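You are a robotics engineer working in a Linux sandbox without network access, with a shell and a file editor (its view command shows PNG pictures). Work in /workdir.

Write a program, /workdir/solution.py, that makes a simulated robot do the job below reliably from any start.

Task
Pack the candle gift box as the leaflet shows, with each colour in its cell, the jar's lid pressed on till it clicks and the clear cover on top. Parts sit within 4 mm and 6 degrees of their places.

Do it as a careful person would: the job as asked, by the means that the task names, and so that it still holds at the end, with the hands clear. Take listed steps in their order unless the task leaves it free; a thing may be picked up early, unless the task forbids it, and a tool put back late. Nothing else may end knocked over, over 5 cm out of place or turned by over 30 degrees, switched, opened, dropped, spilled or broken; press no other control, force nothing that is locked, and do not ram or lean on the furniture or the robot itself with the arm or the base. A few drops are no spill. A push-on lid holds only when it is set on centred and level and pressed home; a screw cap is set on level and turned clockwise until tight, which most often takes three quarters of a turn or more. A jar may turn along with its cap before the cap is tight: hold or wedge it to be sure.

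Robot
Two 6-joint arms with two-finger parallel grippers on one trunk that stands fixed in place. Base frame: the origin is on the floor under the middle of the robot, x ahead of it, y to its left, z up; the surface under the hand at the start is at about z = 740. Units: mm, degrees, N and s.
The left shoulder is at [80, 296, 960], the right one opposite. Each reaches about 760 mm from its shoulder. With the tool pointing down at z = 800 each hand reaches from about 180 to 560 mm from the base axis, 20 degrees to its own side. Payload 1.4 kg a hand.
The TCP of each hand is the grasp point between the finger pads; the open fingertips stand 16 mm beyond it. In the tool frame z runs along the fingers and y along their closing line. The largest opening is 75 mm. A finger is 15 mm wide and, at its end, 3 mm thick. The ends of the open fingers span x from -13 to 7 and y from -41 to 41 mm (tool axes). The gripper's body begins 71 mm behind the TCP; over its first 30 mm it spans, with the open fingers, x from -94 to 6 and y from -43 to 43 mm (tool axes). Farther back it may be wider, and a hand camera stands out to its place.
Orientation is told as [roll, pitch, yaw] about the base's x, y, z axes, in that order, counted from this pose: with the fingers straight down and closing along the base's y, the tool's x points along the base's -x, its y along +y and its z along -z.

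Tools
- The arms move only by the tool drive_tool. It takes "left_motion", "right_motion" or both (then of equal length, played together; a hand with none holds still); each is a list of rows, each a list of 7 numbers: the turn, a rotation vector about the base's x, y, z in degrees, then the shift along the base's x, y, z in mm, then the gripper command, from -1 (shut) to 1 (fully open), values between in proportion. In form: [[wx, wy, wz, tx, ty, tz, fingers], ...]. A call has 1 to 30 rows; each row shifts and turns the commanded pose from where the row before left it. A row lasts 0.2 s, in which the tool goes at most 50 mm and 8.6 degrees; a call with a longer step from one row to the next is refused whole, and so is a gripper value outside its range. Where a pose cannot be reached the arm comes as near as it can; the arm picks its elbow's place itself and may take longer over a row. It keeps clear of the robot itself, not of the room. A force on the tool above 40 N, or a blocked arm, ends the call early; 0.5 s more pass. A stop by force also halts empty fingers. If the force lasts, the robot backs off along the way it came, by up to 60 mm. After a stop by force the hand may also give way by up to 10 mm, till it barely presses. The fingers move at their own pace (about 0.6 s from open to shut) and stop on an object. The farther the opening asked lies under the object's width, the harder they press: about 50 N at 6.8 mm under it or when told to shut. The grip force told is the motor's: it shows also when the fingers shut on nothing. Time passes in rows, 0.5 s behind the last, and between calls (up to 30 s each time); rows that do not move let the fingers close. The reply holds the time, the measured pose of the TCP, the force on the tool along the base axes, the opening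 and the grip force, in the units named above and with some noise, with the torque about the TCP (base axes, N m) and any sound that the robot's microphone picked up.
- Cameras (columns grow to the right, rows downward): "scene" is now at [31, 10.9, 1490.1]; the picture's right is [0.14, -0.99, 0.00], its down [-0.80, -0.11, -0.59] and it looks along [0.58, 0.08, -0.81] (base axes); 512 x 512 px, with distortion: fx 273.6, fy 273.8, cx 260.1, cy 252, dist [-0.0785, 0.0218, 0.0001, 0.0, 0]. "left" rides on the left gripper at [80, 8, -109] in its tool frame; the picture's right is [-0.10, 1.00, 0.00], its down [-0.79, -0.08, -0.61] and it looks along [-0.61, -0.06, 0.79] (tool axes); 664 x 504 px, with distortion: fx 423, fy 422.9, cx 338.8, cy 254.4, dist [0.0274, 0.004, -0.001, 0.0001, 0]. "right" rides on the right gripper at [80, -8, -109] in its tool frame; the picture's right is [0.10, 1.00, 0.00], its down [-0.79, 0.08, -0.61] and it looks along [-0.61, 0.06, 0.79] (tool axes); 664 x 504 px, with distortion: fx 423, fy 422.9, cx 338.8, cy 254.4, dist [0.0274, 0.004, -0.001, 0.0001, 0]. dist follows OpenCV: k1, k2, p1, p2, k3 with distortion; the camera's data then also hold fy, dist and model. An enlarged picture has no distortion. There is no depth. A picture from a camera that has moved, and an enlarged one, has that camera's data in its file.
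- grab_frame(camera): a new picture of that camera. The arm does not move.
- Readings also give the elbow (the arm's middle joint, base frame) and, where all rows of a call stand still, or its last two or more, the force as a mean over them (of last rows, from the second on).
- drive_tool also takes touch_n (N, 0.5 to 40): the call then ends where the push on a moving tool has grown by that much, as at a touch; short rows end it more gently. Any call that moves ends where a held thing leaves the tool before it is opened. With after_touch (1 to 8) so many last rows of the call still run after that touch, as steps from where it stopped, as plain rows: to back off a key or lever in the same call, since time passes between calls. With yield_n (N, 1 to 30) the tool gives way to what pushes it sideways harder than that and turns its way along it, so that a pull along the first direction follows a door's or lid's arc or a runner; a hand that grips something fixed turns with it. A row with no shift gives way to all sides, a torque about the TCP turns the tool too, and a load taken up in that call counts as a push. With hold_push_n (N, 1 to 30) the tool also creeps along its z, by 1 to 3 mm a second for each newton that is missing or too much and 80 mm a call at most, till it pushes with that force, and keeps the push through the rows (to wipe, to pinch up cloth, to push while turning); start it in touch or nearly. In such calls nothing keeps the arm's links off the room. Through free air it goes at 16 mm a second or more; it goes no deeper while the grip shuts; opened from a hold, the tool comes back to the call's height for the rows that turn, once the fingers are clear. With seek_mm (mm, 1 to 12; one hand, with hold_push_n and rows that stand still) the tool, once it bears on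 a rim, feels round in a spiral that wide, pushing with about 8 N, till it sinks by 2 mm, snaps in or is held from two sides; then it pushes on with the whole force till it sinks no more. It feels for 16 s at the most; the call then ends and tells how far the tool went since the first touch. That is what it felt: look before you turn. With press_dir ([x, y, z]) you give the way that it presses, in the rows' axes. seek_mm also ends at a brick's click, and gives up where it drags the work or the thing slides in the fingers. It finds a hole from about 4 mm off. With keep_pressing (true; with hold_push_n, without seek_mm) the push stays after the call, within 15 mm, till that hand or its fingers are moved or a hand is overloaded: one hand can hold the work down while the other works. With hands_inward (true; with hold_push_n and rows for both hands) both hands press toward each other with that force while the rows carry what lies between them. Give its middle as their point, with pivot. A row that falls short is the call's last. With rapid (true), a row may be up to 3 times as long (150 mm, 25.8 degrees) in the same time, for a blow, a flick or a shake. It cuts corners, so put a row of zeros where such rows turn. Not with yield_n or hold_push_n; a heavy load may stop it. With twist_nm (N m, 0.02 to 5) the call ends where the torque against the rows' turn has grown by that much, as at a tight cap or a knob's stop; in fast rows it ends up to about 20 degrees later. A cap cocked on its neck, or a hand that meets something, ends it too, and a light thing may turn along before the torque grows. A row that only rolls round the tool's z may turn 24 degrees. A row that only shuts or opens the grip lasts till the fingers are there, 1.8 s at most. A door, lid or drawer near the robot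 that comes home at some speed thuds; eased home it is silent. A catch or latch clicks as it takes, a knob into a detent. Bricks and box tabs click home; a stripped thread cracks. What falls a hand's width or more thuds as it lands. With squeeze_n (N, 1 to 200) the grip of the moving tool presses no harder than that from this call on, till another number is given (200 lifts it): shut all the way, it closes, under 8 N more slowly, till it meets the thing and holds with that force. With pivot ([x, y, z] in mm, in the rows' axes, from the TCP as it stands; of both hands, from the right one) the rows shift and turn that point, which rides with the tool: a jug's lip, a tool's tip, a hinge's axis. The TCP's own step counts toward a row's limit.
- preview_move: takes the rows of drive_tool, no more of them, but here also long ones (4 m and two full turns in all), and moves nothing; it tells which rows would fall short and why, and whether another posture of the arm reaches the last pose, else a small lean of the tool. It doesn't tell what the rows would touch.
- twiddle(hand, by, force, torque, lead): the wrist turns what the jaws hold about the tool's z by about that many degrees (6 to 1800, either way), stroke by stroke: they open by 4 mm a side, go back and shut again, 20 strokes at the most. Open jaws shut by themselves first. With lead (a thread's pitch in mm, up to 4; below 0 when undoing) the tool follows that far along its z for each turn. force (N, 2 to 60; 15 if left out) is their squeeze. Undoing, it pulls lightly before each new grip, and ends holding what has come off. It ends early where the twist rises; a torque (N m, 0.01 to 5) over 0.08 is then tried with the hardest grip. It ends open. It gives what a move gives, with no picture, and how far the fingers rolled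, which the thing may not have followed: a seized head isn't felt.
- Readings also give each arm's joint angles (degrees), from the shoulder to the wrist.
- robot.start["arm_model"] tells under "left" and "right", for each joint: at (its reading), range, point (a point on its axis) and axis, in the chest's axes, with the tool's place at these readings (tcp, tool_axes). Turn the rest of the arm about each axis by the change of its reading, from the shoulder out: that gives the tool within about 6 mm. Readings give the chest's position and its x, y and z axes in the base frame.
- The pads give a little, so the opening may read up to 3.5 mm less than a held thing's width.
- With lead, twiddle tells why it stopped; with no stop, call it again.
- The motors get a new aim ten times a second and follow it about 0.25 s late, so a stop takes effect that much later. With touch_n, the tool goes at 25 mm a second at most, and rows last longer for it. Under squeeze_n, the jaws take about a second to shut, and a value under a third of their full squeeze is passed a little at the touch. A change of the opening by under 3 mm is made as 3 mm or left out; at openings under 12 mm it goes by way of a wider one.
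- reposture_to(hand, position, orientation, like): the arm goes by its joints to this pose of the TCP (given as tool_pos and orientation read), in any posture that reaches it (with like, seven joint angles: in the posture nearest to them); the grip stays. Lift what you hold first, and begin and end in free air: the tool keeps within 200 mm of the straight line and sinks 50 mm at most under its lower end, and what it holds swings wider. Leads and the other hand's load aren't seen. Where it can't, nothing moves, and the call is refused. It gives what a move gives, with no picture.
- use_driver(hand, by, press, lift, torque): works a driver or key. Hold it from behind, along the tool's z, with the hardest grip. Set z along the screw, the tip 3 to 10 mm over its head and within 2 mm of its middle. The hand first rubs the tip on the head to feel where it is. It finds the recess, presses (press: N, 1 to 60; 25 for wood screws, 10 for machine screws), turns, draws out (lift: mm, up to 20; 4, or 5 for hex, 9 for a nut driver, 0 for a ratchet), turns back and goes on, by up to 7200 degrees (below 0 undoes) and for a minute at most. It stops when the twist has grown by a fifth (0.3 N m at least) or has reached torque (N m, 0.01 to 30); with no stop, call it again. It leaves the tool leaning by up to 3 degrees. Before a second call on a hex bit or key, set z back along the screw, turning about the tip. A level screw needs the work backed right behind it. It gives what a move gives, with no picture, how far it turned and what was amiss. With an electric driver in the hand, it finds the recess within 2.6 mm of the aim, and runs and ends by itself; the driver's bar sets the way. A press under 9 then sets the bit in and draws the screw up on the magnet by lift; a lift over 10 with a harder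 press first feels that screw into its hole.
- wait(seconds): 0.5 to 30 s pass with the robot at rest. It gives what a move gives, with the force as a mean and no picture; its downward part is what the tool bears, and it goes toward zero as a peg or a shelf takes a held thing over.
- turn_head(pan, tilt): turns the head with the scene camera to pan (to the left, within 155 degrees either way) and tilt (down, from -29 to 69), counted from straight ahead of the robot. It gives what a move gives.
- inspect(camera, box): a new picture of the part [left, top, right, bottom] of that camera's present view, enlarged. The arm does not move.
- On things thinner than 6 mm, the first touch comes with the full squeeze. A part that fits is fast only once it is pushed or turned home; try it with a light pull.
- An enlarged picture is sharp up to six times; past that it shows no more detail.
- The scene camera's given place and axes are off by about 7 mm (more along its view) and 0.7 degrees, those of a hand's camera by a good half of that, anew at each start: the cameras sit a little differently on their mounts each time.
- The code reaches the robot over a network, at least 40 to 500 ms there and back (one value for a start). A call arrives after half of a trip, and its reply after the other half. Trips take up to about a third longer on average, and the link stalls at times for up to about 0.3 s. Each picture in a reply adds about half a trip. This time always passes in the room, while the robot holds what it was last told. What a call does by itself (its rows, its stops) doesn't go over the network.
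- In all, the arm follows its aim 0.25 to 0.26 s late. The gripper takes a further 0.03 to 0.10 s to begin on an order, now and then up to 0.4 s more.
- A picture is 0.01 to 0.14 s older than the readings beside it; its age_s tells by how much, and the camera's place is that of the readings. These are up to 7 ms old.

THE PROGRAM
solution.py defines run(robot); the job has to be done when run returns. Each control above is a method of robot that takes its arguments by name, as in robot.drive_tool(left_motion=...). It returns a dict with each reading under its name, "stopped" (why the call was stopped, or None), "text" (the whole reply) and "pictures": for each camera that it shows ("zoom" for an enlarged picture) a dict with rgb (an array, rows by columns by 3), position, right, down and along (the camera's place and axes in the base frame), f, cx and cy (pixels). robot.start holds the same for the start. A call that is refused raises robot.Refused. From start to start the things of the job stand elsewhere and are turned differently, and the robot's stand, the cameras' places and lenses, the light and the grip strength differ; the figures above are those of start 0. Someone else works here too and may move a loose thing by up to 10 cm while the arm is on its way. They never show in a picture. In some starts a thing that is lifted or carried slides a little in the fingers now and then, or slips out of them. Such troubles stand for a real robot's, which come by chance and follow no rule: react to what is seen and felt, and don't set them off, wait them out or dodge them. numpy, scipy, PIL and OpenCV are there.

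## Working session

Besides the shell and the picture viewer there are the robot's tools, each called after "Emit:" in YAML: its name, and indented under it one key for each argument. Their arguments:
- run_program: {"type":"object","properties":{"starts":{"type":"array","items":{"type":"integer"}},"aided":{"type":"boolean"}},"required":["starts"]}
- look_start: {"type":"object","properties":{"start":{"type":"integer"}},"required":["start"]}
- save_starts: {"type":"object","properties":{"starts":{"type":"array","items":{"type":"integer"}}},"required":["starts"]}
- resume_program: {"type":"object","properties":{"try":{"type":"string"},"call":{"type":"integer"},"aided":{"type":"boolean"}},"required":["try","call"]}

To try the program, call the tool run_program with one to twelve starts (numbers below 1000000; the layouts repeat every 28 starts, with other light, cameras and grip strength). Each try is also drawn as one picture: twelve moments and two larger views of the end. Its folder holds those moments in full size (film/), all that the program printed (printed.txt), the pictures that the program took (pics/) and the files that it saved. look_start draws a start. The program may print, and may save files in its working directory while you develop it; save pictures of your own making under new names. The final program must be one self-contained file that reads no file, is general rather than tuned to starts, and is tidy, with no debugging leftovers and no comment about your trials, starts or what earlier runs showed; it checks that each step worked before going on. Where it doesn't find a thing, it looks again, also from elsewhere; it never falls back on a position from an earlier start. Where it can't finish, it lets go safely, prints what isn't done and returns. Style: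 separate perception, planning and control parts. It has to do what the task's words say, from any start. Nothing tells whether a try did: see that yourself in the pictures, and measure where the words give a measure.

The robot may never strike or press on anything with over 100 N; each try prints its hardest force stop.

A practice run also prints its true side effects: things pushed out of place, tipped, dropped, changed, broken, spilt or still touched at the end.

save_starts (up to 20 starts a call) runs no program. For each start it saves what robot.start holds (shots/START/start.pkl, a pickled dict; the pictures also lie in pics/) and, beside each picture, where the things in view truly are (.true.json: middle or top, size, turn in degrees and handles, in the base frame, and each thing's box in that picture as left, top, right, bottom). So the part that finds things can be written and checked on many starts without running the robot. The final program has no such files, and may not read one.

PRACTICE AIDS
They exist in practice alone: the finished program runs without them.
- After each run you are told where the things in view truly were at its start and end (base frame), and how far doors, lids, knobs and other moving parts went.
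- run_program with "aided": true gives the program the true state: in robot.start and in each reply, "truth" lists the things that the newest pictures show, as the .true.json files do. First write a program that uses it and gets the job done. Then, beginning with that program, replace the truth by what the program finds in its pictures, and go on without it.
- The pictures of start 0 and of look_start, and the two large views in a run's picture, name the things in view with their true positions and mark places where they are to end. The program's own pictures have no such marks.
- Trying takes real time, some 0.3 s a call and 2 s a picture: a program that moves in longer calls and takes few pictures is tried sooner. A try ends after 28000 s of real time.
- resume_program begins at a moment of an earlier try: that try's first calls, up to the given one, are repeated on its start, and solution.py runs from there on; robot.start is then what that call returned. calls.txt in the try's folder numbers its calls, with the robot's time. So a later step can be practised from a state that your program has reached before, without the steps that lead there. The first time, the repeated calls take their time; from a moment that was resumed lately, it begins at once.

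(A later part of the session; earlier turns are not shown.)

```bash
cd /workdir; wc -l src/*.py; ls runs | tail -15
```

```text
    93 src/close.py
   222 src/ctl.py
    42 src/devlog.py
   225 src/job.py
   162 src/kin.py
   253 src/models.py
    28 src/p2.py
    24 src/p3.py
    27 src/p4.py
    79 src/p5.py
   106 src/p6.py
   114 src/p7.py
    16 src/p8.py
    21 src/p9.py
   313 src/plan.py
    37 src/probelib.py
   450 src/scene.py
   127 src/track.py
   273 src/vis.py
   329 src/work.py
  2941 total
020_start16
020_start5
020_start9
021_start0
021_start1
021_start11
021_start12
021_start16
021_start19
021_start2
021_start4
021_start6
021_start7
021_start8
021_start9
```

```bash
cd /workdir; cat src/job.py
```

```text
from work import *

# ---------------------------------------------------------------- planning: the leaflet's steps

Place = namedtuple("Place", "kind colour pose")
BOX_PULL, HARD_REACH = 44.0, 70.0


def leaflet_steps(scene):
    """The places of all parts, step by step; in each step the far ones come first."""
    box, across = scene.box, axis_rot(2, 90)
    centre = box @ pose(None, UP * BOX_FLOOR)
    steps = [[Place(kind, None, box @ at) for at in card_places(kind)] for kind in CARDS]
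    if scene.stock["closed jar", None]:
        steps += [[Place("closed jar", None, centre)]]
    else:
        jar = scene.first("jar").pose if scene.first("jar") else centre
        steps += [[Place("jar", None, centre)], [Place("lid", None, pose(box[:3, :3], [*jar[:2, 3], centre[2, 3] + LID_SEAT]))]]
    tulips = [Place("tulip", scene.scheme[cell], box @ pose(across, [*(PITCH * cell), BOX_FLOOR])) for cell in CELLS]
    return steps + [tulips, [Place("cover", None, box @ pose(across, UP * FLANGE_TOP))]]


def distance_to(part, place):
    """How far a part is from a place of its kind, along the table."""
    same = (part.kind, part.colour) == (place.kind, place.colour)
    return norm(part.middle[:2] - place.pose[:2, 3]) if same else math.inf


def seated(part, place):
    """Whether the part sits well in the place; a lid that has not clicked onto the jar never does."""
    if distance_to(part, place) > 3.2 or part.kind == "lid":
        return False
    turned = 0 if part.kind in ROUND else abs(wrap(yaw_of(part.pose) - yaw_of(place.pose), 180))
    return abs(part.pose[2, 3] - place.pose[2, 3]) < 2.6 and tilt_of(part.pose) < 4 and turned < 3


def unfinished_steps(scene):
    """The steps that are not done, each with those of its places that are not yet filled."""
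    steps = leaflet_steps(scene)[-1 if scene.covered else 0:]
    steps = [(step, [place for place in step if not any(seated(part, place) for part in scene.parts)]) for step in steps]
    return [(step, unfilled) for step, unfilled in steps if unfilled]


def next_leg(scene, trackers):
    """The best leg towards an open place, with that place; parts that sit badly in their places come first."""
    step, unfilled = unfinished_steps(scene)[0]
    loose = [part for part in scene.parts if not any(seated(part, place) for place in step)]
    for place in sorted(unfilled, key=lambda place: all(distance_to(part, place) > 20 for part in loose)):
        there = [part for part in loose if distance_to(part, place) <= 20]
        in_the_way = [part for part in loose if part.kind == place.kind and norm(part.middle[:2] - place.pose[:2, 3]) < 44]
        if in_the_way and not there and place.kind in ROUND:
            there = [part for part in in_the_way if distance_to(part, place) < math.inf]
            if not there:
                continue
        parts = there or [part for part in loose if distance_to(part, place) < math.inf]
        for group in ([p for p in parts if tilt_of(p.pose) < 45], [p for p in parts if tilt_of(p.pose) >= 45]):
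            legs = [leg for leg in (Planner(scene, trackers, part).towards(place.pose) for part in group) if leg]
            if legs:
                return min(legs, key=lambda leg: leg.cost), place
    return None, None


def box_pull(scene, trackers):
    """If the far divider's place is out of reach: a leg that draws the box nearer by its wall, or first clears its way."""
    far = Part("short", scene.box @ card_places("short")[0])
    if any(p.kind in CARDS and scene.in_box(p.middle) for p in scene.parts):
        return None
    if min(Planner(scene, trackers, far).costs(hand, far.pose).min() for hand in trackers) < HARD_REACH:
        return None
    by = -scene.box[:3, 0] * BOX_PULL
    way = Block(scene.box, (-FLANGE[0] - BOX_PULL, -FLANGE[1], 0), (0, FLANGE[1], 100))
    for part in scene.parts:
        if part.kind not in CARDS and way.distance(apply(part.pose, skin_of(part))).min() < 8:
            planner = Planner(scene, trackers, part)
            spots = [spot for spot in planner.spots() if way.distance(apply(spot, skin_of(part))).min() > 25]
            return planner.by_way_of(spots, lambda spot, rough: 0.0)
    wall = Part("short", scene.box @ pose(axis_rot(2, 90), (-BOX_IN[0] - CARD_HALF, 0, BOX_FLOOR)))
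    return Planner(scene, trackers, wall).leg(wall.pose, shifted(wall.pose, by), turn=False)


# ---------------------------------------------------------------- the job

HEAD_POSES = [(0, 55), (0, 49), (10, 58), (-10, 58)]
# How many moves in a row may pass without a further place being filled.
PATIENCE = 9


class Job:
    def __init__(self, robot):
        self.robot, self.scene = robot, Scene(robot)
        self.arms = {hand: Worker(robot, hand, self.scene) for hand in HANDS}
        self.trackers = {hand: arm.tracker for hand, arm in self.arms.items()}
        self.setbacks = (Trouble, NotFound, robot.Refused)
        DEV.arms, DEV.scene = self.arms, self.scene  # DEV

    def look_round(self, wider=False):
        for arm in self.arms.values():
            arm.park()
        DEV.tag = "survey"  # DEV
        self.scene.survey(wider)
        DEV.report()  # DEV

    def look_closer(self):
        """Searches for missing parts from above, with the hands' cameras."""
        DEV.tag = "closer"  # DEV
        self.scene.views = [view for arm in self.arms.values() for view in arm.overlook()]
        self.scene.search()
        DEV.report()  # DEV

    def find_furniture(self):
        for pan, tilt in HEAD_POSES:
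            self.robot.turn_head(pan=pan, tilt=tilt)
            try:
                self.scene.anchor()
                self.scene.find_leaflet()
                return self.scene.read_leaflet()
            except NotFound:
                if (pan, tilt) == HEAD_POSES[-1]:
                    raise

    def prepare(self):
        for arm in self.arms.values():
            arm.reset_aim()
            arm.park()
        self.find_furniture()
        self.look_round()

    def carry(self, leg, goal):
        arm, part = self.arms[leg.hand], leg.part
        for _ in range(3):
            log("LEG %.0f" % arm.reply["clock"], part.name, leg.hand, "cost %.0f" % leg.cost, part.middle, "->", leg.drop[:3, 3], leg.pick[:3, 2])
            DEV.tag = part.kind + "_pick"  # DEV
            grasp = inv(part.pose) @ leg.pick
            if arm.approach(leg):
                break
            leg = Planner(self.scene, {leg.hand: arm.tracker}, part).towards(goal)
            if leg is None:
                raise Trouble("there is no grasp on the %s" % part.name)
        else:
            raise Trouble("the %s cannot be measured" % part.name)
        arm.pick(part, grasp, leg.drop)
        DEV.tag = part.kind + "_place"  # DEV
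        arm.place()

    def put_down(self, arm, at_goal=True):
        """Sets down what a hand still holds: at its goal if that may yet work, else on a free spot."""
        load, planner = arm.load, Planner(self.scene, self.trackers, arm.load.part)
        load.attempts += 1
        DEV.tag = load.part.kind + "_again"  # DEV
        choices = [[arm.goal]] * (at_goal and load.attempts < 3) + [planner.spots(), [load.origin]]
        for places in choices:
            place = planner.put_down(arm.hand, load.held, places)
            if place is not None:
                arm.aim_at(place)
                return arm.place()
        raise Trouble("there is no place for the %s" % load.part.name)

    def advance(self):
        """Makes the next move."""
        for arm in self.arms.values():
            if not arm.calibrated:
                DEV.tag = "cal"  # DEV
                arm.calibrate()
            if arm.load:
                return self.put_down(arm)
        leg = box_pull(self.scene, self.trackers)
        if leg:
            DEV.tag = "pull"  # DEV
            return self.carry(leg, leg.drop) if leg.part in self.scene.parts else self.arms[leg.hand].drag_box(leg)
        for look_again in (lambda: None, lambda: self.look_round(True), self.look_closer):
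            look_again()
            leg, place = next_leg(self.scene, self.trackers)
            if leg:
                return self.carry(leg, place.pose)
        raise Trouble("the part for the next place cannot be found or reached")

    def attempt(self, action, *arguments):
        """Does the action, and gives the setback that it met, if any."""
        try:
            action(*arguments)
        except self.setbacks as setback:
            log("TROUBLE", setback)
            return setback
        return None

    def places_left(self):
        return [place for _, unfilled in unfinished_steps(self.scene) for place in unfilled]

    def work(self):
        self.prepare()
        fewest, in_vain, setback = math.inf, 0, None
        while self.places_left() or any(arm.load for arm in self.arms.values()):
            left = len(self.places_left())
            fewest, in_vain = min(fewest, left), 0 if left < fewest else in_vain + 1
            if in_vain > PATIENCE:
                raise setback or Trouble("the parts do not stay in their places")
            setback = self.attempt(self.advance)
            for arm in self.arms.values() if setback else ():
                self.attempt(arm.back_off)
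            if self.attempt(self.look_round):
                self.look_round()

    def clear_hands(self):
        """Sets down whatever is still held and takes both hands away."""
        for arm in self.arms.values():
            self.attempt(arm.back_off)
            if arm.load:
                self.attempt(self.put_down, arm, False)
            if arm.load:
                self.attempt(arm.give_up_load)
            self.attempt(arm.park)


def run(robot):
    job = Job(robot)
    setback = job.attempt(job.work)
    job.clear_hands()
    if setback is None:
        print("The gift box is packed.")
    elif job.scene.scheme is None:
        print("Nothing is packed: %s." % setback)
    else:
        print("Stopped: %s." % setback)
        print("Not in place:", ", ".join(Part(kind, at, colour).name for kind, colour, at in job.places_left()))
    DEV.finish()  # DEV
```

```bash
cd /workdir; cat src/work.py
```

```text
from ctl import *

# ---------------------------------------------------------------- control: picking and placing

# The height at which a part is lined up over its place, and how closely (degrees and mm, about and along x, y, z).
LINE_UP = {"short": (46, (0.8, 0.8, 0.35, 0.6, 0.6, 2)), "long": (49, (0.8, 0.8, 0.35, 0.6, 0.6, 2)),
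           "jar": (6, (1.5, 1.5, 9, 0.7, 0.7, 2.5)), "closed jar": (6, (1.5, 1.5, 9, 0.7, 0.7, 2.5)),
           "lid": (14, (1.0, 1.0, 9, 0.5, 0.5, 2)),
           "tulip": (6, (1.8, 1.8, 3, 0.7, 0.7, 2.5)), "cover": (42, (1.2, 1.2, 0.5, 0.7, 0.7, 3))}
# The same for a divider just over the guides or slots that take it.
MOUTH = {"short": (29, (1.2, 1.2, 0.4, 0.7, 1.8, 3)), "long": (20, (1.2, 1.2, 0.4, 1.8, 0.5, 3))}
# The tilt and the height at which one end of a divider dips into the box.
DIP = {"short": (4, 35), "long": (6, 38)}
ROUGHLY = (2.5, 2.5, 2.5, 1.8, 1.8, 4)
LIGHT_PUSH, LID_FORCES = 3.0, (9, 13, 17, 22, 27)


class Worker(Arm):
    """An arm that fetches parts and sets them down, checking each stage."""

    def __init__(self, robot, hand, scene):
        super().__init__(robot, hand)
        self.scene, self.calibrated = scene, False

    def travel(self, q, obstacles=None):
        skin = apply(self.load.held, skin_of(self.load.part)) if self.load else ()
        path, lack = route(self.tracker, self.q, q, hand_hull(self.opening, skin), obstacles or obstacles_in(self.scene))
        log("   travel", self.hand, "lack %.1f" % lack, len(path))
        if lack > 24 and obstacles is None:
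            raise Trouble("the %s hand has no free way" % self.hand)
        self.follow(path)

    def travel_to(self, tool):
        q, room = self.tracker.solve(tool)
        if room < -6:
            raise Trouble("the %s hand cannot reach its aim" % self.hand)
        self.travel(np.clip(q, JOINT_LOW + 1, JOINT_HIGH - 1))

    def park(self):
        if np.abs(self.q - PARK).max() > 6:
            unknown = [Block(np.eye(4), (0, -900, 700), (1200, 900, 850))]
            self.travel(PARK, obstacles_in(self.scene) if self.scene.leaflet is not None else unknown)

    def rise(self, height):
        """Straight up, as far as the arm reaches."""
        tool = self.tool
        self.follow([raised(self.tracker, self.q, z) for z in np.linspace(0, height, 7)[1:]], 14.0, False)
        log("   rise", gap(self.tool, tool))

    def calibrate(self):
        """Learns where the hand and its camera truly are, from several looks at the box."""
        side, mounted, learnt = SIDE[self.hand], False, 0
        self.grip(FULL_OPENING, 200)
        for yaw, lean, offset in ((-40, 20, (-110, 80, 150)), (-75, 30, (-60, 110, 130)), (0, 25, (-110, 50, 130)),
                                  (-30, 30, (-140, 110, 160)), (-50, 10, (-80, 80, 170)), (-15, 15, (-120, 30, 160))):
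            tool = pose(tool_rot(yaw * side, lean), self.scene.box[:3, 3] + np.multiply(offset, (1, side, 1)))
            while self.tracker.solve(tool)[1] < 8 and norm((arm_root(self.hand) - tool[:3, 3])[:2]) > 350:
                tool = shifted(tool, 15 * unit((arm_root(self.hand) - tool[:3, 3]) * (1, 1, 0)))
            self.travel_to(tool)
            view = take_picture(self.robot, self.hand)
            mounted = mounted or self.tracker.learn_mount(view, self.opening)
            self.tracker.block_hand(view, self.opening)
            learnt += self.tracker.learn_pose(view, self.q, landmarks(self.scene))
            log("   mounted", mounted, self.tracker.x[:15])
            if mounted and learnt >= 3:
                self.calibrated = True
                return self.park()
        raise Trouble("the %s hand cannot make out where it is" % self.hand)

    def overlook(self):
        """Pictures of this hand's side of the table from above."""
        views = []
        self.grip(FULL_OPENING, 200)
        for x, y, yaw in ((310, 110, -25), (340, 290, 0), (310, 440, 25)):
            self.travel_to(pose(tool_rot(yaw * SIDE[self.hand], 2), (x, y * SIDE[self.hand], BOARD_Z + 195)))
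            views.append(self.look())
        self.park()
        return views

    def sight(self, part, doubt=1.0):
        view = self.look()
        if self.scene.in_box(part.middle, 170 if part.kind in CARDS else 10):
            self.tracker.learn_pose(view, self.q, landmarks(self.scene))
        return sight_part(self.scene, part, view, doubt)

    def approach(self, leg):
        """Hovers over the part and measures it; tells whether it lies much as the plan took it."""
        part, grip = leg.part, GRIPS[leg.part.kind]
        others = obstacles_in(self.scene, part)
        self.grip(max(np.linspace(grip.approach, grip.release, 5),
                      key=lambda wide: min(clearance(leg.pick, finger_hull(wide), others)[0], (wide - grip.width) / 2)), 200)
        self.travel_to(shifted(leg.pick, UP * grip.hover))
        before = part.pose
        if not self.sight(part):
            raise Trouble("the %s is not where it was" % part.name)
        return norm((part.pose - before)[:3, 3]) < 9 and norm((part.pose - before)[:3, 2]) < 0.06

    def pick(self, part, grasp, goal):
        grip = GRIPS[part.kind]
        closely = (0.8, 0.8, 0.6, 1, 0.8, 1.5) if part.kind in CARDS else (2, 2, 2.5, 1.2, 1.2, 1.3)
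        above = shifted(part.pose @ grasp, UP * (grip.depth + 8 if tilt_of(part.pose) < 10 else grip.hover - 6))
        self.go(above)
        self.settle(above, ROUGHLY)
        self.go(part.pose @ grasp, 8.0)
        self.sight(part, 0.5)
        self.settle(part.pose @ grasp, closely)
        self.grip(0, grip.squeeze, 7)
        log("   gripped", self.opening, gap(part.pose @ grasp, self.tool))
        self.load = Load(part, inv(self.tool) @ part.pose)
        self.aim_at(goal)
        self.lag.take_on(grip.mass)
        self.scene.lift(part)
        if not self.holds():
            self.let_go(part.pose)
            raise Trouble("the %s was not caught" % part.name)
        self.rise(grip.hover + 4)
        self.check_hold()

    def holds(self):
        width = GRIPS[self.load.part.kind].width
        return abs(self.opening - width) < min(7.0, 0.6 * width)

    def check_hold(self):
        if self.load and not self.holds():
            raise Trouble("the %s slipped out" % self.unload().name)

    def unload(self):
        part, self.load, self.scene.lifted = self.load.part, None, None
        self.lag.take_on(-GRIPS[part.kind].mass)
        return part

    def let_go(self, place):
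        grip = GRIPS[self.load.part.kind]
        self.grip(grip.release, 200, 3)
        self.scene.set_down(self.unload(), place)
        self.rise(grip.depth + (22 if tilt_of(place) < 10 else 36))

    def look_from_head(self):
        """A picture of the box past the arm and its load, in which the box is measured again."""
        view = self.scene.look(apply(self.scene.box, UP * 30), 56 if self.load.part.kind == "cover" else 48)
        self.tracker.block_arm(view, self.q, self.opening)
        if not self.scene.follow_box(self.load.blocking(view, self.tool), False):
            raise Trouble("the box is not where it was")
        return view

    def measure_load(self, in_box):
        """Measures how the part sits in the fingers and, over the box, where the box and the hand are."""
        self.check_hold()
        load, close, far = self.load, self.look(), None
        around = load.blocking(close, self.tool)
        if in_box and load.part.kind not in ROUND:
            far = self.look_from_head()
        if in_box and not self.tracker.learn_pose(around, self.q, landmarks(self.scene, load.part)) and far is None:
            self.look_from_head()
            self.tracker.learn_pose(around, self.q, landmarks(self.scene, load.part))
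        if not load.measure(self.scene, self.tracker, self.q, close, far) and in_box:
            raise Trouble("the %s cannot be made out in the hand" % load.part.name)
        if in_box and load.part.kind == "lid":
            jar = self.scene.first("jar")
            if jar is None or not sight_part(self.scene, jar, around, 0.5):
                raise Trouble("the jar is not where it was")
            self.aim_at(shifted(self.goal, (jar.middle - self.goal[:3, 3]) * (1, 1, 0)))

    def aim_at(self, place):
        """Notes where the load is to go; a place in the box moves with the box."""
        boxed = self.scene.in_box(place[:3, 3])
        self.load.goal = boxed, inv(self.scene.box) @ place if boxed else place

    @property
    def goal(self):
        boxed, place = self.load.goal
        return self.scene.box @ place if boxed else place

    def tool_for(self, height, offset=np.eye(4)):
        return shifted(self.goal @ offset, UP * height) @ inv(self.load.seat)

    def line_up(self, height, tolerance, offset=np.eye(4), free=True):
        """Brings the part to that height over its place; tells how far it had been off, in mm."""
        target, at = self.tool_for(height, offset), self.load.seat[:3, 3]
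        off = self.miss(target, at)
        self.settle(target, tolerance, at, 8 if free else 3, free)
        return norm(off[3:5]) + norm(off[:3])

    def lower(self, height, offset=np.eye(4)):
        """Takes the part down to that height over its place, with a light push if it lags; tells whether it got there."""
        target, beyond = self.tool_for(height, offset), 0.0
        for _ in range(3):
            self.go(shifted(target, -UP * beyond), 5.0, False)
            short = -self.miss(target, self.load.seat[:3, 3])[5]
            log("   lower", height, "%.1f" % beyond, self.miss(target, self.load.seat[:3, 3]), self.force)
            further = min(beyond + short, LIGHT_PUSH * self.lag.give(self.q))
            if short < 3 or further < beyond + 1:
                break
            beyond = further
        return short < 5.5

    def height(self):
        """By how much the part's highest corner is still over its place."""
        corners = self.load.part.corners()
        return (apply(inv(self.goal) @ self.tool @ self.load.seat, corners) - corners)[:, 2].max()

    def bring_over(self, offset=np.eye(4)):
        height, tolerance = LINE_UP[self.load.part.kind]
        self.go(self.tool_for(height, offset), 8.0)
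        if self.miss(self.tool_for(height, offset), self.load.seat[:3, 3])[5] < -15:
            raise Trouble("something is in the way of the %s" % self.load.part.name)
        self.line_up(height, ROUGHLY, offset)
        for _ in range(3):
            self.measure_load(True)
            if self.line_up(height, tolerance, offset) < 4.5:
                break

    def place(self):
        """Carries the load to its goal and sets it down there."""
        kind, boxed = self.load.part.kind, self.load.goal[0]
        self.travel_to(self.tool_for(GRIPS[kind].hover))
        self.measure_load(boxed)
        if not Planner(self.scene, {self.hand: self.tracker}, self.load.part).allows(self.load.held, self.goal):
            raise Trouble("the %s has shifted in the fingers" % self.load.part.name)
        if not boxed:
            self.stand_on_board()
        elif not (self.slot_in() if kind in CARDS else self.set_in()):
            raise Trouble("the %s does not go into its place" % self.load.part.name)
        self.check_hold()
        self.let_go(self.goal)

    def stand_on_board(self):
        """Stands a round part or the cover on the board, or a divider in its rack."""
        height, tolerance = (19, (1, 1, 0.5, 2, 0.7, 3)) if self.load.part.kind in CARDS else (9, (1.5, 1.5, 4, 3, 3, 3))
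        self.go(self.tool_for(height), 8.0)
        if self.load.part.kind in CARDS:
            self.measure_load(True)
        self.line_up(height, tolerance)
        self.lower(-2)

    def set_in(self):
        """Lowers a candle into its cell, the lid onto the jar or the cover onto the box; tells whether it got there."""
        kind = self.load.part.kind
        self.line_up(GRIPS[kind].hover, ROUGHLY)
        self.bring_over()
        if kind == "lid":
            return self.press_on()
        return all(self.lower(height) for height in (26, 12, -1)) if kind == "cover" else self.touch_down()

    def touch_down(self):
        """Lowers a candle to the box's floor and slides it to the middle of its cell."""
        landed = self.lower(0)
        if landed:
            self.line_up(0.5, (2, 2, 9, 1.0, 1.0, 3), free=False)
        return landed

    def press_on(self):
        """Presses the lid till it clicks, and centres the jar by its lid if the press has shifted it."""
        self.lower(7.5)
        self.line_up(7.5, (1.3, 1.3, 9, 0.6, 0.6, 3), free=False)
        self.sounds = ""
        self.lower(1)
        self.press(LID_FORCES)
        if not self.clicked:
            return False
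        centre = pose(self.goal[:3, :3], apply(self.scene.box, UP * BOX_FLOOR))
        self.load = Load(self.scene.close_jar(), self.load.held @ pose(None, -UP * LID_SEAT))
        self.lag.take_on(GRIPS["jar"].mass)
        self.aim_at(centre)
        self.measure_load(True)
        log("   closed", self.miss(self.tool_for(0), self.load.seat[:3, 3]))
        if norm(self.miss(self.tool_for(0), self.load.seat[:3, 3])[3:5]) > 3:
            self.bring_over()
        return self.touch_down()

    def slot_in(self):
        """Dips one end of a divider into the box, slides it up to its wall, and lets the other end follow."""
        def stage(end, tilt, shift):
            return pose(axis_rot(1, end * tilt), (end * shift, 0, 0))

        tilt, dip = DIP[self.load.part.kind]
        end = max((1, -1), key=lambda end: min(self.tracker.solve(self.tool_for(z, stage(end, tilt, -3)))[1] for z in (dip, dip + 11)))
        self.bring_over(stage(end, tilt, -3))
        self.lower(dip, stage(end, tilt, -3))
        self.line_up(dip, (1.5, 1.5, 0.8, 1.6, 1.6, 3), stage(end, tilt, -3), False)
        self.lower(dip - 1, stage(end, tilt, 2))
        mouth, tolerance = MOUTH[self.load.part.kind]
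        self.lower(mouth - 1, stage(end, 0, 1.5))
        for _ in range(3):
            self.measure_load(True)
            log("   ends", end, self.height())
            if self.height() > CARD_HEIGHT + 0.5:
                return False
            self.line_up(min(mouth, self.height()), tolerance, free=False)
            if self.lower(mouth - 12):
                self.lower(-1.5)
                self.measure_load(True)
                log("   ends", end, self.height())
                return self.height() < 5.5
        return False

    def drag_box(self, leg):
        """Takes the box by a wall and slides it along the board."""
        grip, shift = GRIPS[leg.part.kind], (leg.drop - leg.part.pose)[:3, 3]
        self.grip(grip.approach, 200)
        self.travel_to(shifted(leg.pick, UP * grip.hover))
        if not self.tracker.learn_pose(self.look(), self.q, landmarks(self.scene)):
            raise Trouble("the box is not where it was")
        for height in (grip.depth + 8, 0):
            self.go(shifted(leg.pick, UP * height), 8.0)
            self.settle(shifted(leg.pick, UP * height), ROUGHLY)
        self.grip(0, grip.squeeze, 7)
        self.go(shifted(self.tool, shift - UP), 6.0, False)
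        self.grip(grip.approach, 200, 3)
        self.scene.move_box(shifted(self.scene.box, shift))
        self.rise(grip.hover)

    def back_off(self):
        """Lifts the hand clear after a trouble."""
        if not self.load and self.opening < 10:
            self.grip(GRIPS["long"].release, 200)
        if self.tool[2, 3] < BOARD_Z + 100:
            self.rise(BOARD_Z + 115 - self.tool[2, 3])
        self.check_hold()

    def give_up_load(self):
        """Brings the load straight down to what lies under it, and opens the fingers."""
        hull = hand_hull(self.opening, apply(self.load.held, skin_of(self.load.part)))
        drops = np.arange(0, 300, 3.0)
        room = clearance([shifted(self.tool, -UP * drop) for drop in drops], hull, obstacles_in(self.scene))
        try:
            self.go(shifted(self.tool, -UP * drops[np.argmax(room < 1)]), 6.0, False)
        finally:
            self.let_go(self.tool @ self.load.held)
```

```bash
cd /workdir; cat src/ctl.py src/close.py
```

```text
from plan import *
from close import *

# ---------------------------------------------------------------- control: the arm's soft joints

# The robot takes a row's turn and shift in steps of this size.
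ROW_GRAIN = np.array([0.01] * 3 + [0.1] * 3)
STIFFNESS = np.array([80.0, 80.0, 80.0, 20.0, 10.0, 10.0])


class Trouble(Exception):
    """A step did not go as planned; the scene has to be looked at anew."""


class Lag:
    """Kalman filter for how far the joints stay behind their aims.

    State: the mass at the hand that the motors do not allow for, a bias of each joint, and its friction band.
    """

    BAND = np.array([0.4, 1.2, 0.78, 0.62, 0.6, 0.56])
    UNLOADED, LOADED = np.array([[1, 0.41, 1, 0.85, 1, 1], [0, 0.2, 0, 0.13, 0, 0]])
    SCATTER = np.array([0.12, 0.25, 0.35, 0.25, 0.13, 0.13])
    # A short kick of the aim moves a joint by a share of what lies beyond so many friction bands.
    KICK_FROM, KICK_SHARE = np.array([[1.6, 1.7, 2.0, 1.2, 1.25, 1.1], [0.33, 0.6, 0.5, 0.42, 0.3, 0.32]])

    def __init__(self, hand):
        self.hand = hand
        self.x = np.r_[0.08, np.zeros(6), self.BAND]
        self.cov = np.diag(np.r_[0.08, np.full(6, 0.08), 0.15 * self.BAND] ** 2)

    def per_newton(self, q):
        """The degrees by which each joint has to be aimed higher for a newton that weighs on the hand."""
        tools = forward(self.hand, np.asarray(q)[..., None, :] + 0.05 * np.vstack([np.zeros(6), np.eye(6)]))
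        height = tools[..., 2, 3]
        return np.degrees(np.degrees(height[..., 1:] - height[..., :1]) / 50 / STIFFNESS)

    def give(self, q):
        """The millimetres by which the hand yields to a newton from below."""
        return float(np.radians(self.per_newton(q)) ** 2 @ STIFFNESS * 1000)

    def terms(self, q, sense):
        weight = 9.81 * self.per_newton(q)
        band = sense * (self.UNLOADED + self.LOADED * np.abs(weight))
        return np.concatenate([weight[..., None], np.ones_like(weight)[..., None] * np.eye(6), band[..., None] * np.eye(6)], -1)

    def aims(self, q, sense=0.0):
        """The aims at which the joints rest at q, or arrive there moving in that sense."""
        return q + self.terms(q, sense) @ self.x

    def kick(self, q, step, boost):
        return self.aims(q, np.sign(step) * (self.KICK_FROM + boost)) + step / self.KICK_SHARE

    def learn(self, q, aim, sense):
        self.cov += np.diag(np.r_[0.004, np.full(6, 0.01), 0.01 * self.BAND] ** 2)
        for j, row in zip(np.flatnonzero(sense), self.terms(q, sense)[sense != 0]):
            variance = row @ self.cov @ row + self.SCATTER[j] ** 2
            gain = self.cov @ row / variance
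            self.x += gain * np.clip(aim[j] - q[j] - row @ self.x, *np.array([-2, 2]) * math.sqrt(variance))
            self.cov -= np.outer(gain, row @ self.cov)

    def take_on(self, mass):
        self.x[0] += mass
        self.cov[0, 0] += (0.3 * mass) ** 2


class Arm:
    """Drives one arm along paths of joint readings, making up for its joints' lag."""

    FINE = [0, 3, 4, 5]

    def __init__(self, robot, hand):
        self.robot, self.hand = robot, hand
        self.tracker, self.lag = HandTracker(hand), Lag(hand)
        self.q = None
        self.fingers = 1.0
        self.load = None
        self.sounds = ""
        self.read(robot.start)
        self.aim, self.command = self.q.copy(), forward(hand, self.q)

    def read(self, reply):
        h = self.hand
        told = told_pose(reply[h + "_tool_pos"], reply[h + "_orientation"])
        q = np.delete(np.array(reply[h + "_joint angles"], float), 2)
        weight = np.array([20.0] * 3 + [10.0] * 3)
        slopes = pose_slopes(lambda at: forward(h, at), q) * weight[:, None]
        q += np.linalg.solve(slopes.T @ slopes + 100 * np.eye(6), slopes.T @ (gap(told, forward(h, q)) * weight))
        if self.q is not None:
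            self.tracker.moved(np.abs(q - self.q).sum())
        self.q, self.reply = q, reply
        self.opening = float(reply[h + "_grip_width"])
        self.force = np.array(reply[h + "_contact_force"], float)  # DEV
        self.sounds += "".join(line for line in reply["text"].lower().splitlines() if line.startswith("heard"))

    @property
    def tool(self):
        return self.tracker.tool(self.q)

    def play(self, aims, **options):
        """Sends joint aims as rows of the tool's motion."""
        aims = np.clip(np.atleast_2d(aims), JOINT_LOW + 0.3, JOINT_HIGH - 0.3)
        rows = []
        for target in forward(self.hand, aims):
            step = gap(target, self.command)
            for left in range(max(1, math.ceil(max(norm(step[:3]) / 8.4, norm(step[3:]) / 49))), 0, -1):
                row = np.round(gap(target, self.command) / left / ROW_GRAIN) * ROW_GRAIN
                self.command = nudged(self.command, row)
                rows.append(row.tolist() + [self.fingers])
        for first in range(0, len(rows), 30):
            self.read(self.robot.drive_tool(**{self.hand + "_motion": rows[first:first + 30]}, **options))
            stopped = self.reply["stopped"]
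            if stopped or "out of reach" in self.reply["text"]:
                log("STOP", stopped, [l for l in self.reply["text"].splitlines() if "reach" in l], aims[-1])
                self.reset_aim()
                if stopped or first + 30 < len(rows):
                    raise Trouble("the %s hand was stopped: %s" % (self.hand, stopped or "out of reach"))
                return
        self.aim = aims[-1]

    def reset_aim(self):
        """Sets the robot's aim to where the arm is, so that it is known again."""
        self.aim = np.clip(self.lag.aims(self.q), JOINT_LOW + 1, JOINT_HIGH - 1)
        tool = forward(self.hand, self.aim)
        angles = Rotation.from_matrix(tool[:3, :3] @ TOOL_DOWN).as_euler("xyz", degrees=True).round(1)
        self.command = told_pose(tool[:3, 3].round(1), angles)
        try:
            self.read(self.robot.reposture_to(hand=self.hand, position=self.command[:3, 3].tolist(), orientation=angles.tolist(),
                                              like=np.insert(self.aim, 2, 0).tolist()))
        except self.robot.Refused as refusal:
            log("REFUSED reposture", refusal)
            self.lag.cov[1:7, 1:7] += np.diag(Lag.BAND ** 2)

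    def follow(self, path, pace=30.0, free=True):
        """Goes through the path at pace mm a row and leaves the joints at rest; free: nothing is touched."""
        path = np.vstack([self.q, path])
        poses = forward(self.hand, path)
        steps = np.array([gap(b, a) for a, b in zip(poses, poses[1:])])
        length = np.r_[0, np.cumsum(np.max([np.linalg.norm(steps[:, 3:], axis=1), 4.5 * np.linalg.norm(steps[:, :3], axis=1),
                                            3.5 * np.abs(np.diff(path, axis=0)).max(1)], 0))]
        count = math.ceil(length[-1] / pace + 1e-6)
        speeds = np.r_[0.4, 0.8, np.ones(count - 2), 0.6, 0.25] if count > 2 else np.ones(count)
        marks = np.cumsum(speeds) / speeds.sum() * length[-1]
        points = np.stack([np.interp(marks, length, path[:, j]) for j in range(6)], 1)
        change = np.diff(np.vstack([self.q, points]), axis=0)
        sense = np.sign(change) * (np.abs(change) > 0.01) * (np.abs(change).sum(0) > 0.08)
        aims = self.lag.aims(points, sense)
        self.play(np.vstack([aims, aims[-1], aims[-1], self.lag.aims(points[-1])]))
        if free and norm(self.aim - self.lag.aims(points[-1])) < 1e-6:
            self.lag.learn(self.q, aims[-1], sense[-1] * (change[-4:].sum(0) * sense[-1] > 0.8))

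    def line(self, target, spacing=8.0):
        """The readings along a straight way to a true pose."""
        now = self.tool
        step = gap(target, now)
        count = max(1, math.ceil(max(norm(step[3:]), 4 * norm(step[:3])) / spacing))
        path, room = self.tracker.solve([nudged(now, step * (i + 1) / count) for i in range(count)])
        if room[-1] < -4:
            raise Trouble("the %s hand cannot reach its aim" % self.hand)
        return np.clip(path, JOINT_LOW + 1, JOINT_HIGH - 1)

    def go(self, target, pace=12.0, free=True):
        self.follow(self.line(target), pace, free)

    def miss(self, target, at):
        return gap(target @ pose(None, at), self.tool @ pose(None, at))

    def settle(self, target, tolerance, at=(0.0, 0.0, 0.0), tries=8, free=True):
        """Brings the tool's point `at` within the tolerance (turn, shift; base axes) of its target.

        The shoulder and elbow slip in jumps, so the finer joints do the work wherever they can.
        """
        tolerance, boost = np.asarray(tolerance, float), np.zeros(6)
        for tried in range(tries + 1):
            miss = self.miss(target, at) / tolerance
            if np.abs(miss).max() <= 1 or tried == tries:
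                break
            slopes = pose_slopes(lambda q: self.tracker.tool(q) @ pose(None, at), self.q) / tolerance[:, None]
            for joints in (self.FINE, self.FINE + [1], list(range(6))):
                step = np.zeros(6)
                part = slopes[:, joints]
                step[joints] = np.linalg.solve(part.T @ part + 0.02 * np.eye(len(joints)), part.T @ miss)
                if np.abs(miss - slopes @ step).max() < 0.7:
                    break
            step[np.abs(slopes * step).max(0) < 0.3] = 0
            before = self.q
            if np.abs(step).max() > 0.9:
                self.follow(before + step / max(1.0, np.abs(step).max() / 6), 8.0, free)
            else:
                self.play([self.lag.kick(before, step, boost), self.lag.aims(before + step)])
                boost += 0.8 * np.clip(np.abs(step) - np.sign(step) * (self.q - before), -0.3, 0.3) / Lag.BAND
            log("        step", step, self.q - before, miss)
        log("      settle", tried, miss * tolerance)
        return bool(np.abs(miss).max() <= 1)

    def grip(self, opening, squeeze=None, rows=2):
        """Sets the fingers' opening (0 shuts them) with the arm at rest."""
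        self.fingers = float(np.clip(2 * opening / FULL_OPENING - 1, -1, 1))
        options = {} if squeeze is None else {"squeeze_n": squeeze}
        self.play([self.aim] * rows, **options)

    @property
    def clicked(self):
        return "snap" in self.sounds or "click" in self.sounds

    def press(self, forces):
        """Pushes straight down with each force in turn, by aiming beyond the soft joints; ends at a click."""
        rest, per_newton = self.lag.aims(self.q), self.lag.per_newton(self.q)
        with contextlib.suppress(Trouble):
            for force in itertools.takewhile(lambda _: not self.clicked, forces):
                aim = rest - force * per_newton
                self.play([(self.aim + aim) / 2, aim, aim, aim])
                log("   press", force, self.tool[:3, 3], self.force, self.sounds)
            rest = self.lag.aims(self.q)
            self.play([(self.aim + rest) / 2, rest, rest])

    def look(self):
        """A picture of the hand's camera with the fingers blocked out."""
        view = take_picture(self.robot, self.hand)
        view.camera = self.tracker.camera(self.q)
        self.tracker.block_hand(view, self.opening)
        return view
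from scene import *

# ---------------------------------------------------------------- perception: parts at and in the hand

# The ways in which a part may have slid between the fingers: a turn about their closing line, and shifts along the pads.
SMALL_SLIDES = np.vstack([np.zeros(3), np.diag([8.0, 5.0, 5.0]), np.diag([-8.0, -5.0, -5.0])])
LARGE_SLIDES = [(turn, x, z) for turn in (-32, -20, -10, 0, 10, 20, 32) for x in (-7, 0, 7) for z in (-6, 1, 8)]


def landmarks(scene, skip=None):
    """The things by which a hand finds its true pose: the box and the dividers."""
    cards = [p for p in scene.parts if p is not skip and p.kind in CARDS and scene.in_box(p.middle, 170)]
    return [(scene.box_model(), scene.box)] + [(scene.visible(p)(p.pose), p.pose) for p in cards]


def sight_part(scene, part, view, doubt=1.0):
    """Measures a part in a picture of the hand's camera; tells whether it is there."""
    if part.kind in CARDS:
        spread = np.array([0.5, 0.5, 0.8, 3, 3, 2])
    elif part.kind == "cover":
        spread = np.array([1.2, 1.2, 2, 5, 5, 3])
    elif tilt_of(part.pose) < 2.5:
        spread = np.array([0.6, 0.6, 8, 5, 5, 2])
    else:
        spread = np.array([8, 8, 8, 5, 5, 3.5])
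    start, middle = part.pose, apply(part.pose, UP * part.size[2] * 0.7)
    sight = Sight(view, scene.visible(part)(start), lambda x: inv(view.camera) @ part.nudged(start, x), 1.6)
    starts = [np.zeros(6)]
    for turn in best_shifts(sight, starts[0], int(40 * doubt), 3):
        pixel = view.project(exp_rot(turn) @ apply(inv(view.camera), middle))
        starts.append(np.r_[0, 0, 0, view.on_level(pixel, middle[2]) - middle])
    if part.kind == "lid" and spread[0] > 1 and doubt >= 1:
        out = scene.board_depth(middle)[1]
        starts += [x + np.r_[np.cross(UP, out) * tilt, 0, 0, 0] for x in starts[:2] for tilt in (-10, 10)]
    fits = [fit_edges([sight], x, spread * doubt, (10, 6, 4, 2.5, 2)) for x in starts]
    fit = max(fits, key=lambda f: f.share - 0.004 * f.surprise)
    log("   sight", view.name, part.name, "score %.0f share %.2f surprise %.1f" % (fit.score, fit.share, fit.surprise), fit.x)
    if fit.share < 0.33 or fit.score < 12 or fit.surprise > 60:
        return False
    part.pose = part.nudged(start, fit.x)
    return True


class Load:
    """A part between the fingers, and its pose in the tool frame."""

    def __init__(self, part, held):
        self.part, self.origin, self.goal, self.attempts = part, part.pose, None, 0
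        if part.kind in CARDS:
            normal = held[:3, 1] * np.sign(held[1, 1])
            turn = np.cross(normal, (0, 1, 0))
        else:
            turn = np.cross(held[:3, 2], unit(held[:3, 2] * (1, 0, 1)))
        held = pose(exp_rot(np.degrees(turn))) @ held
        self.held = self.seat = shifted(held, (0, -held[1, 3], 0))

    def blocking(self, view, tool):
        """A copy of the picture with the part blocked out."""
        view = copy.copy(view)
        if self.part.kind != "cover":
            block_out(view, [apply(inv(view.camera) @ tool @ self.held, self.part.corners())], 6)
        return view

    def measure(self, scene, tracker, q, close, far=None):
        """Finds how the part sits, from the hand's picture and the head's; `seat` also takes up the hand's own error."""
        part, tool, to_camera = self.part, tracker.tool(q), inv(tracker.mount())

        def held(x):
            return pose(exp_rot(x[:3]), x[3:6]) @ self.held

        def merit(fit):
            return fit.share - 0.003 * fit.surprise

        leeway, last = (1.2, (3, 3)) if part.kind in ROUND else (0.6, (2, 2))
        sights = [Sight(close, held_lid_edges if part.kind == "lid" else part.edges, lambda x: to_camera @ held(x), 2.5, leeway)]
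        if far is not None:
            model = scene.visible(part)(tool @ self.held)
            sights.append(Sight(far, model, lambda x: inv(far.camera) @ nudged(tool, x[6:]) @ held(x)))
        steady = {"short": (0.3, 1, 0.3, 1.2, 0.3, 1), "long": (0.3, 1, 0.3, 1.2, 0.3, 1), "cover": (1, 1.5, 2, 2, 0.7, 2)}
        spread = np.r_[steady.get(part.kind, (2, 3, 2, 2, 0.6, 2)), 0.15, 0.15, 0.15, 0.5, 0.5, 0.5]
        fit = fit_edges(sights, np.zeros(12), spread, (8, 5, 3, *last))
        for slides, wider in ((SMALL_SLIDES, (6, 5, 5)), (LARGE_SLIDES, (20, 10, 10))):
            spread[[1, 3, 5]] = wider
            slid = max((fit_edges(sights, np.r_[0, turn, 0, x, 0, z, np.zeros(6)], spread, (14, 8, 5, 3, *last)) for turn, x, z in slides),
                       key=merit)
            fit = slid if merit(slid) > 1.2 * merit(fit) else fit
            if fit.share > 0.36:
                break
        log("   load", close.name, far and far.name, "score %.0f share %.2f surprise %.1f" % (fit.score, fit.share, fit.surprise), fit.x[:6])
        if fit.share < 0.28:
            return False
        self.held, self.seat = held(fit.x), inv(tool) @ nudged(tool, fit.x[6:]) @ held(fit.x)
        return True
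```

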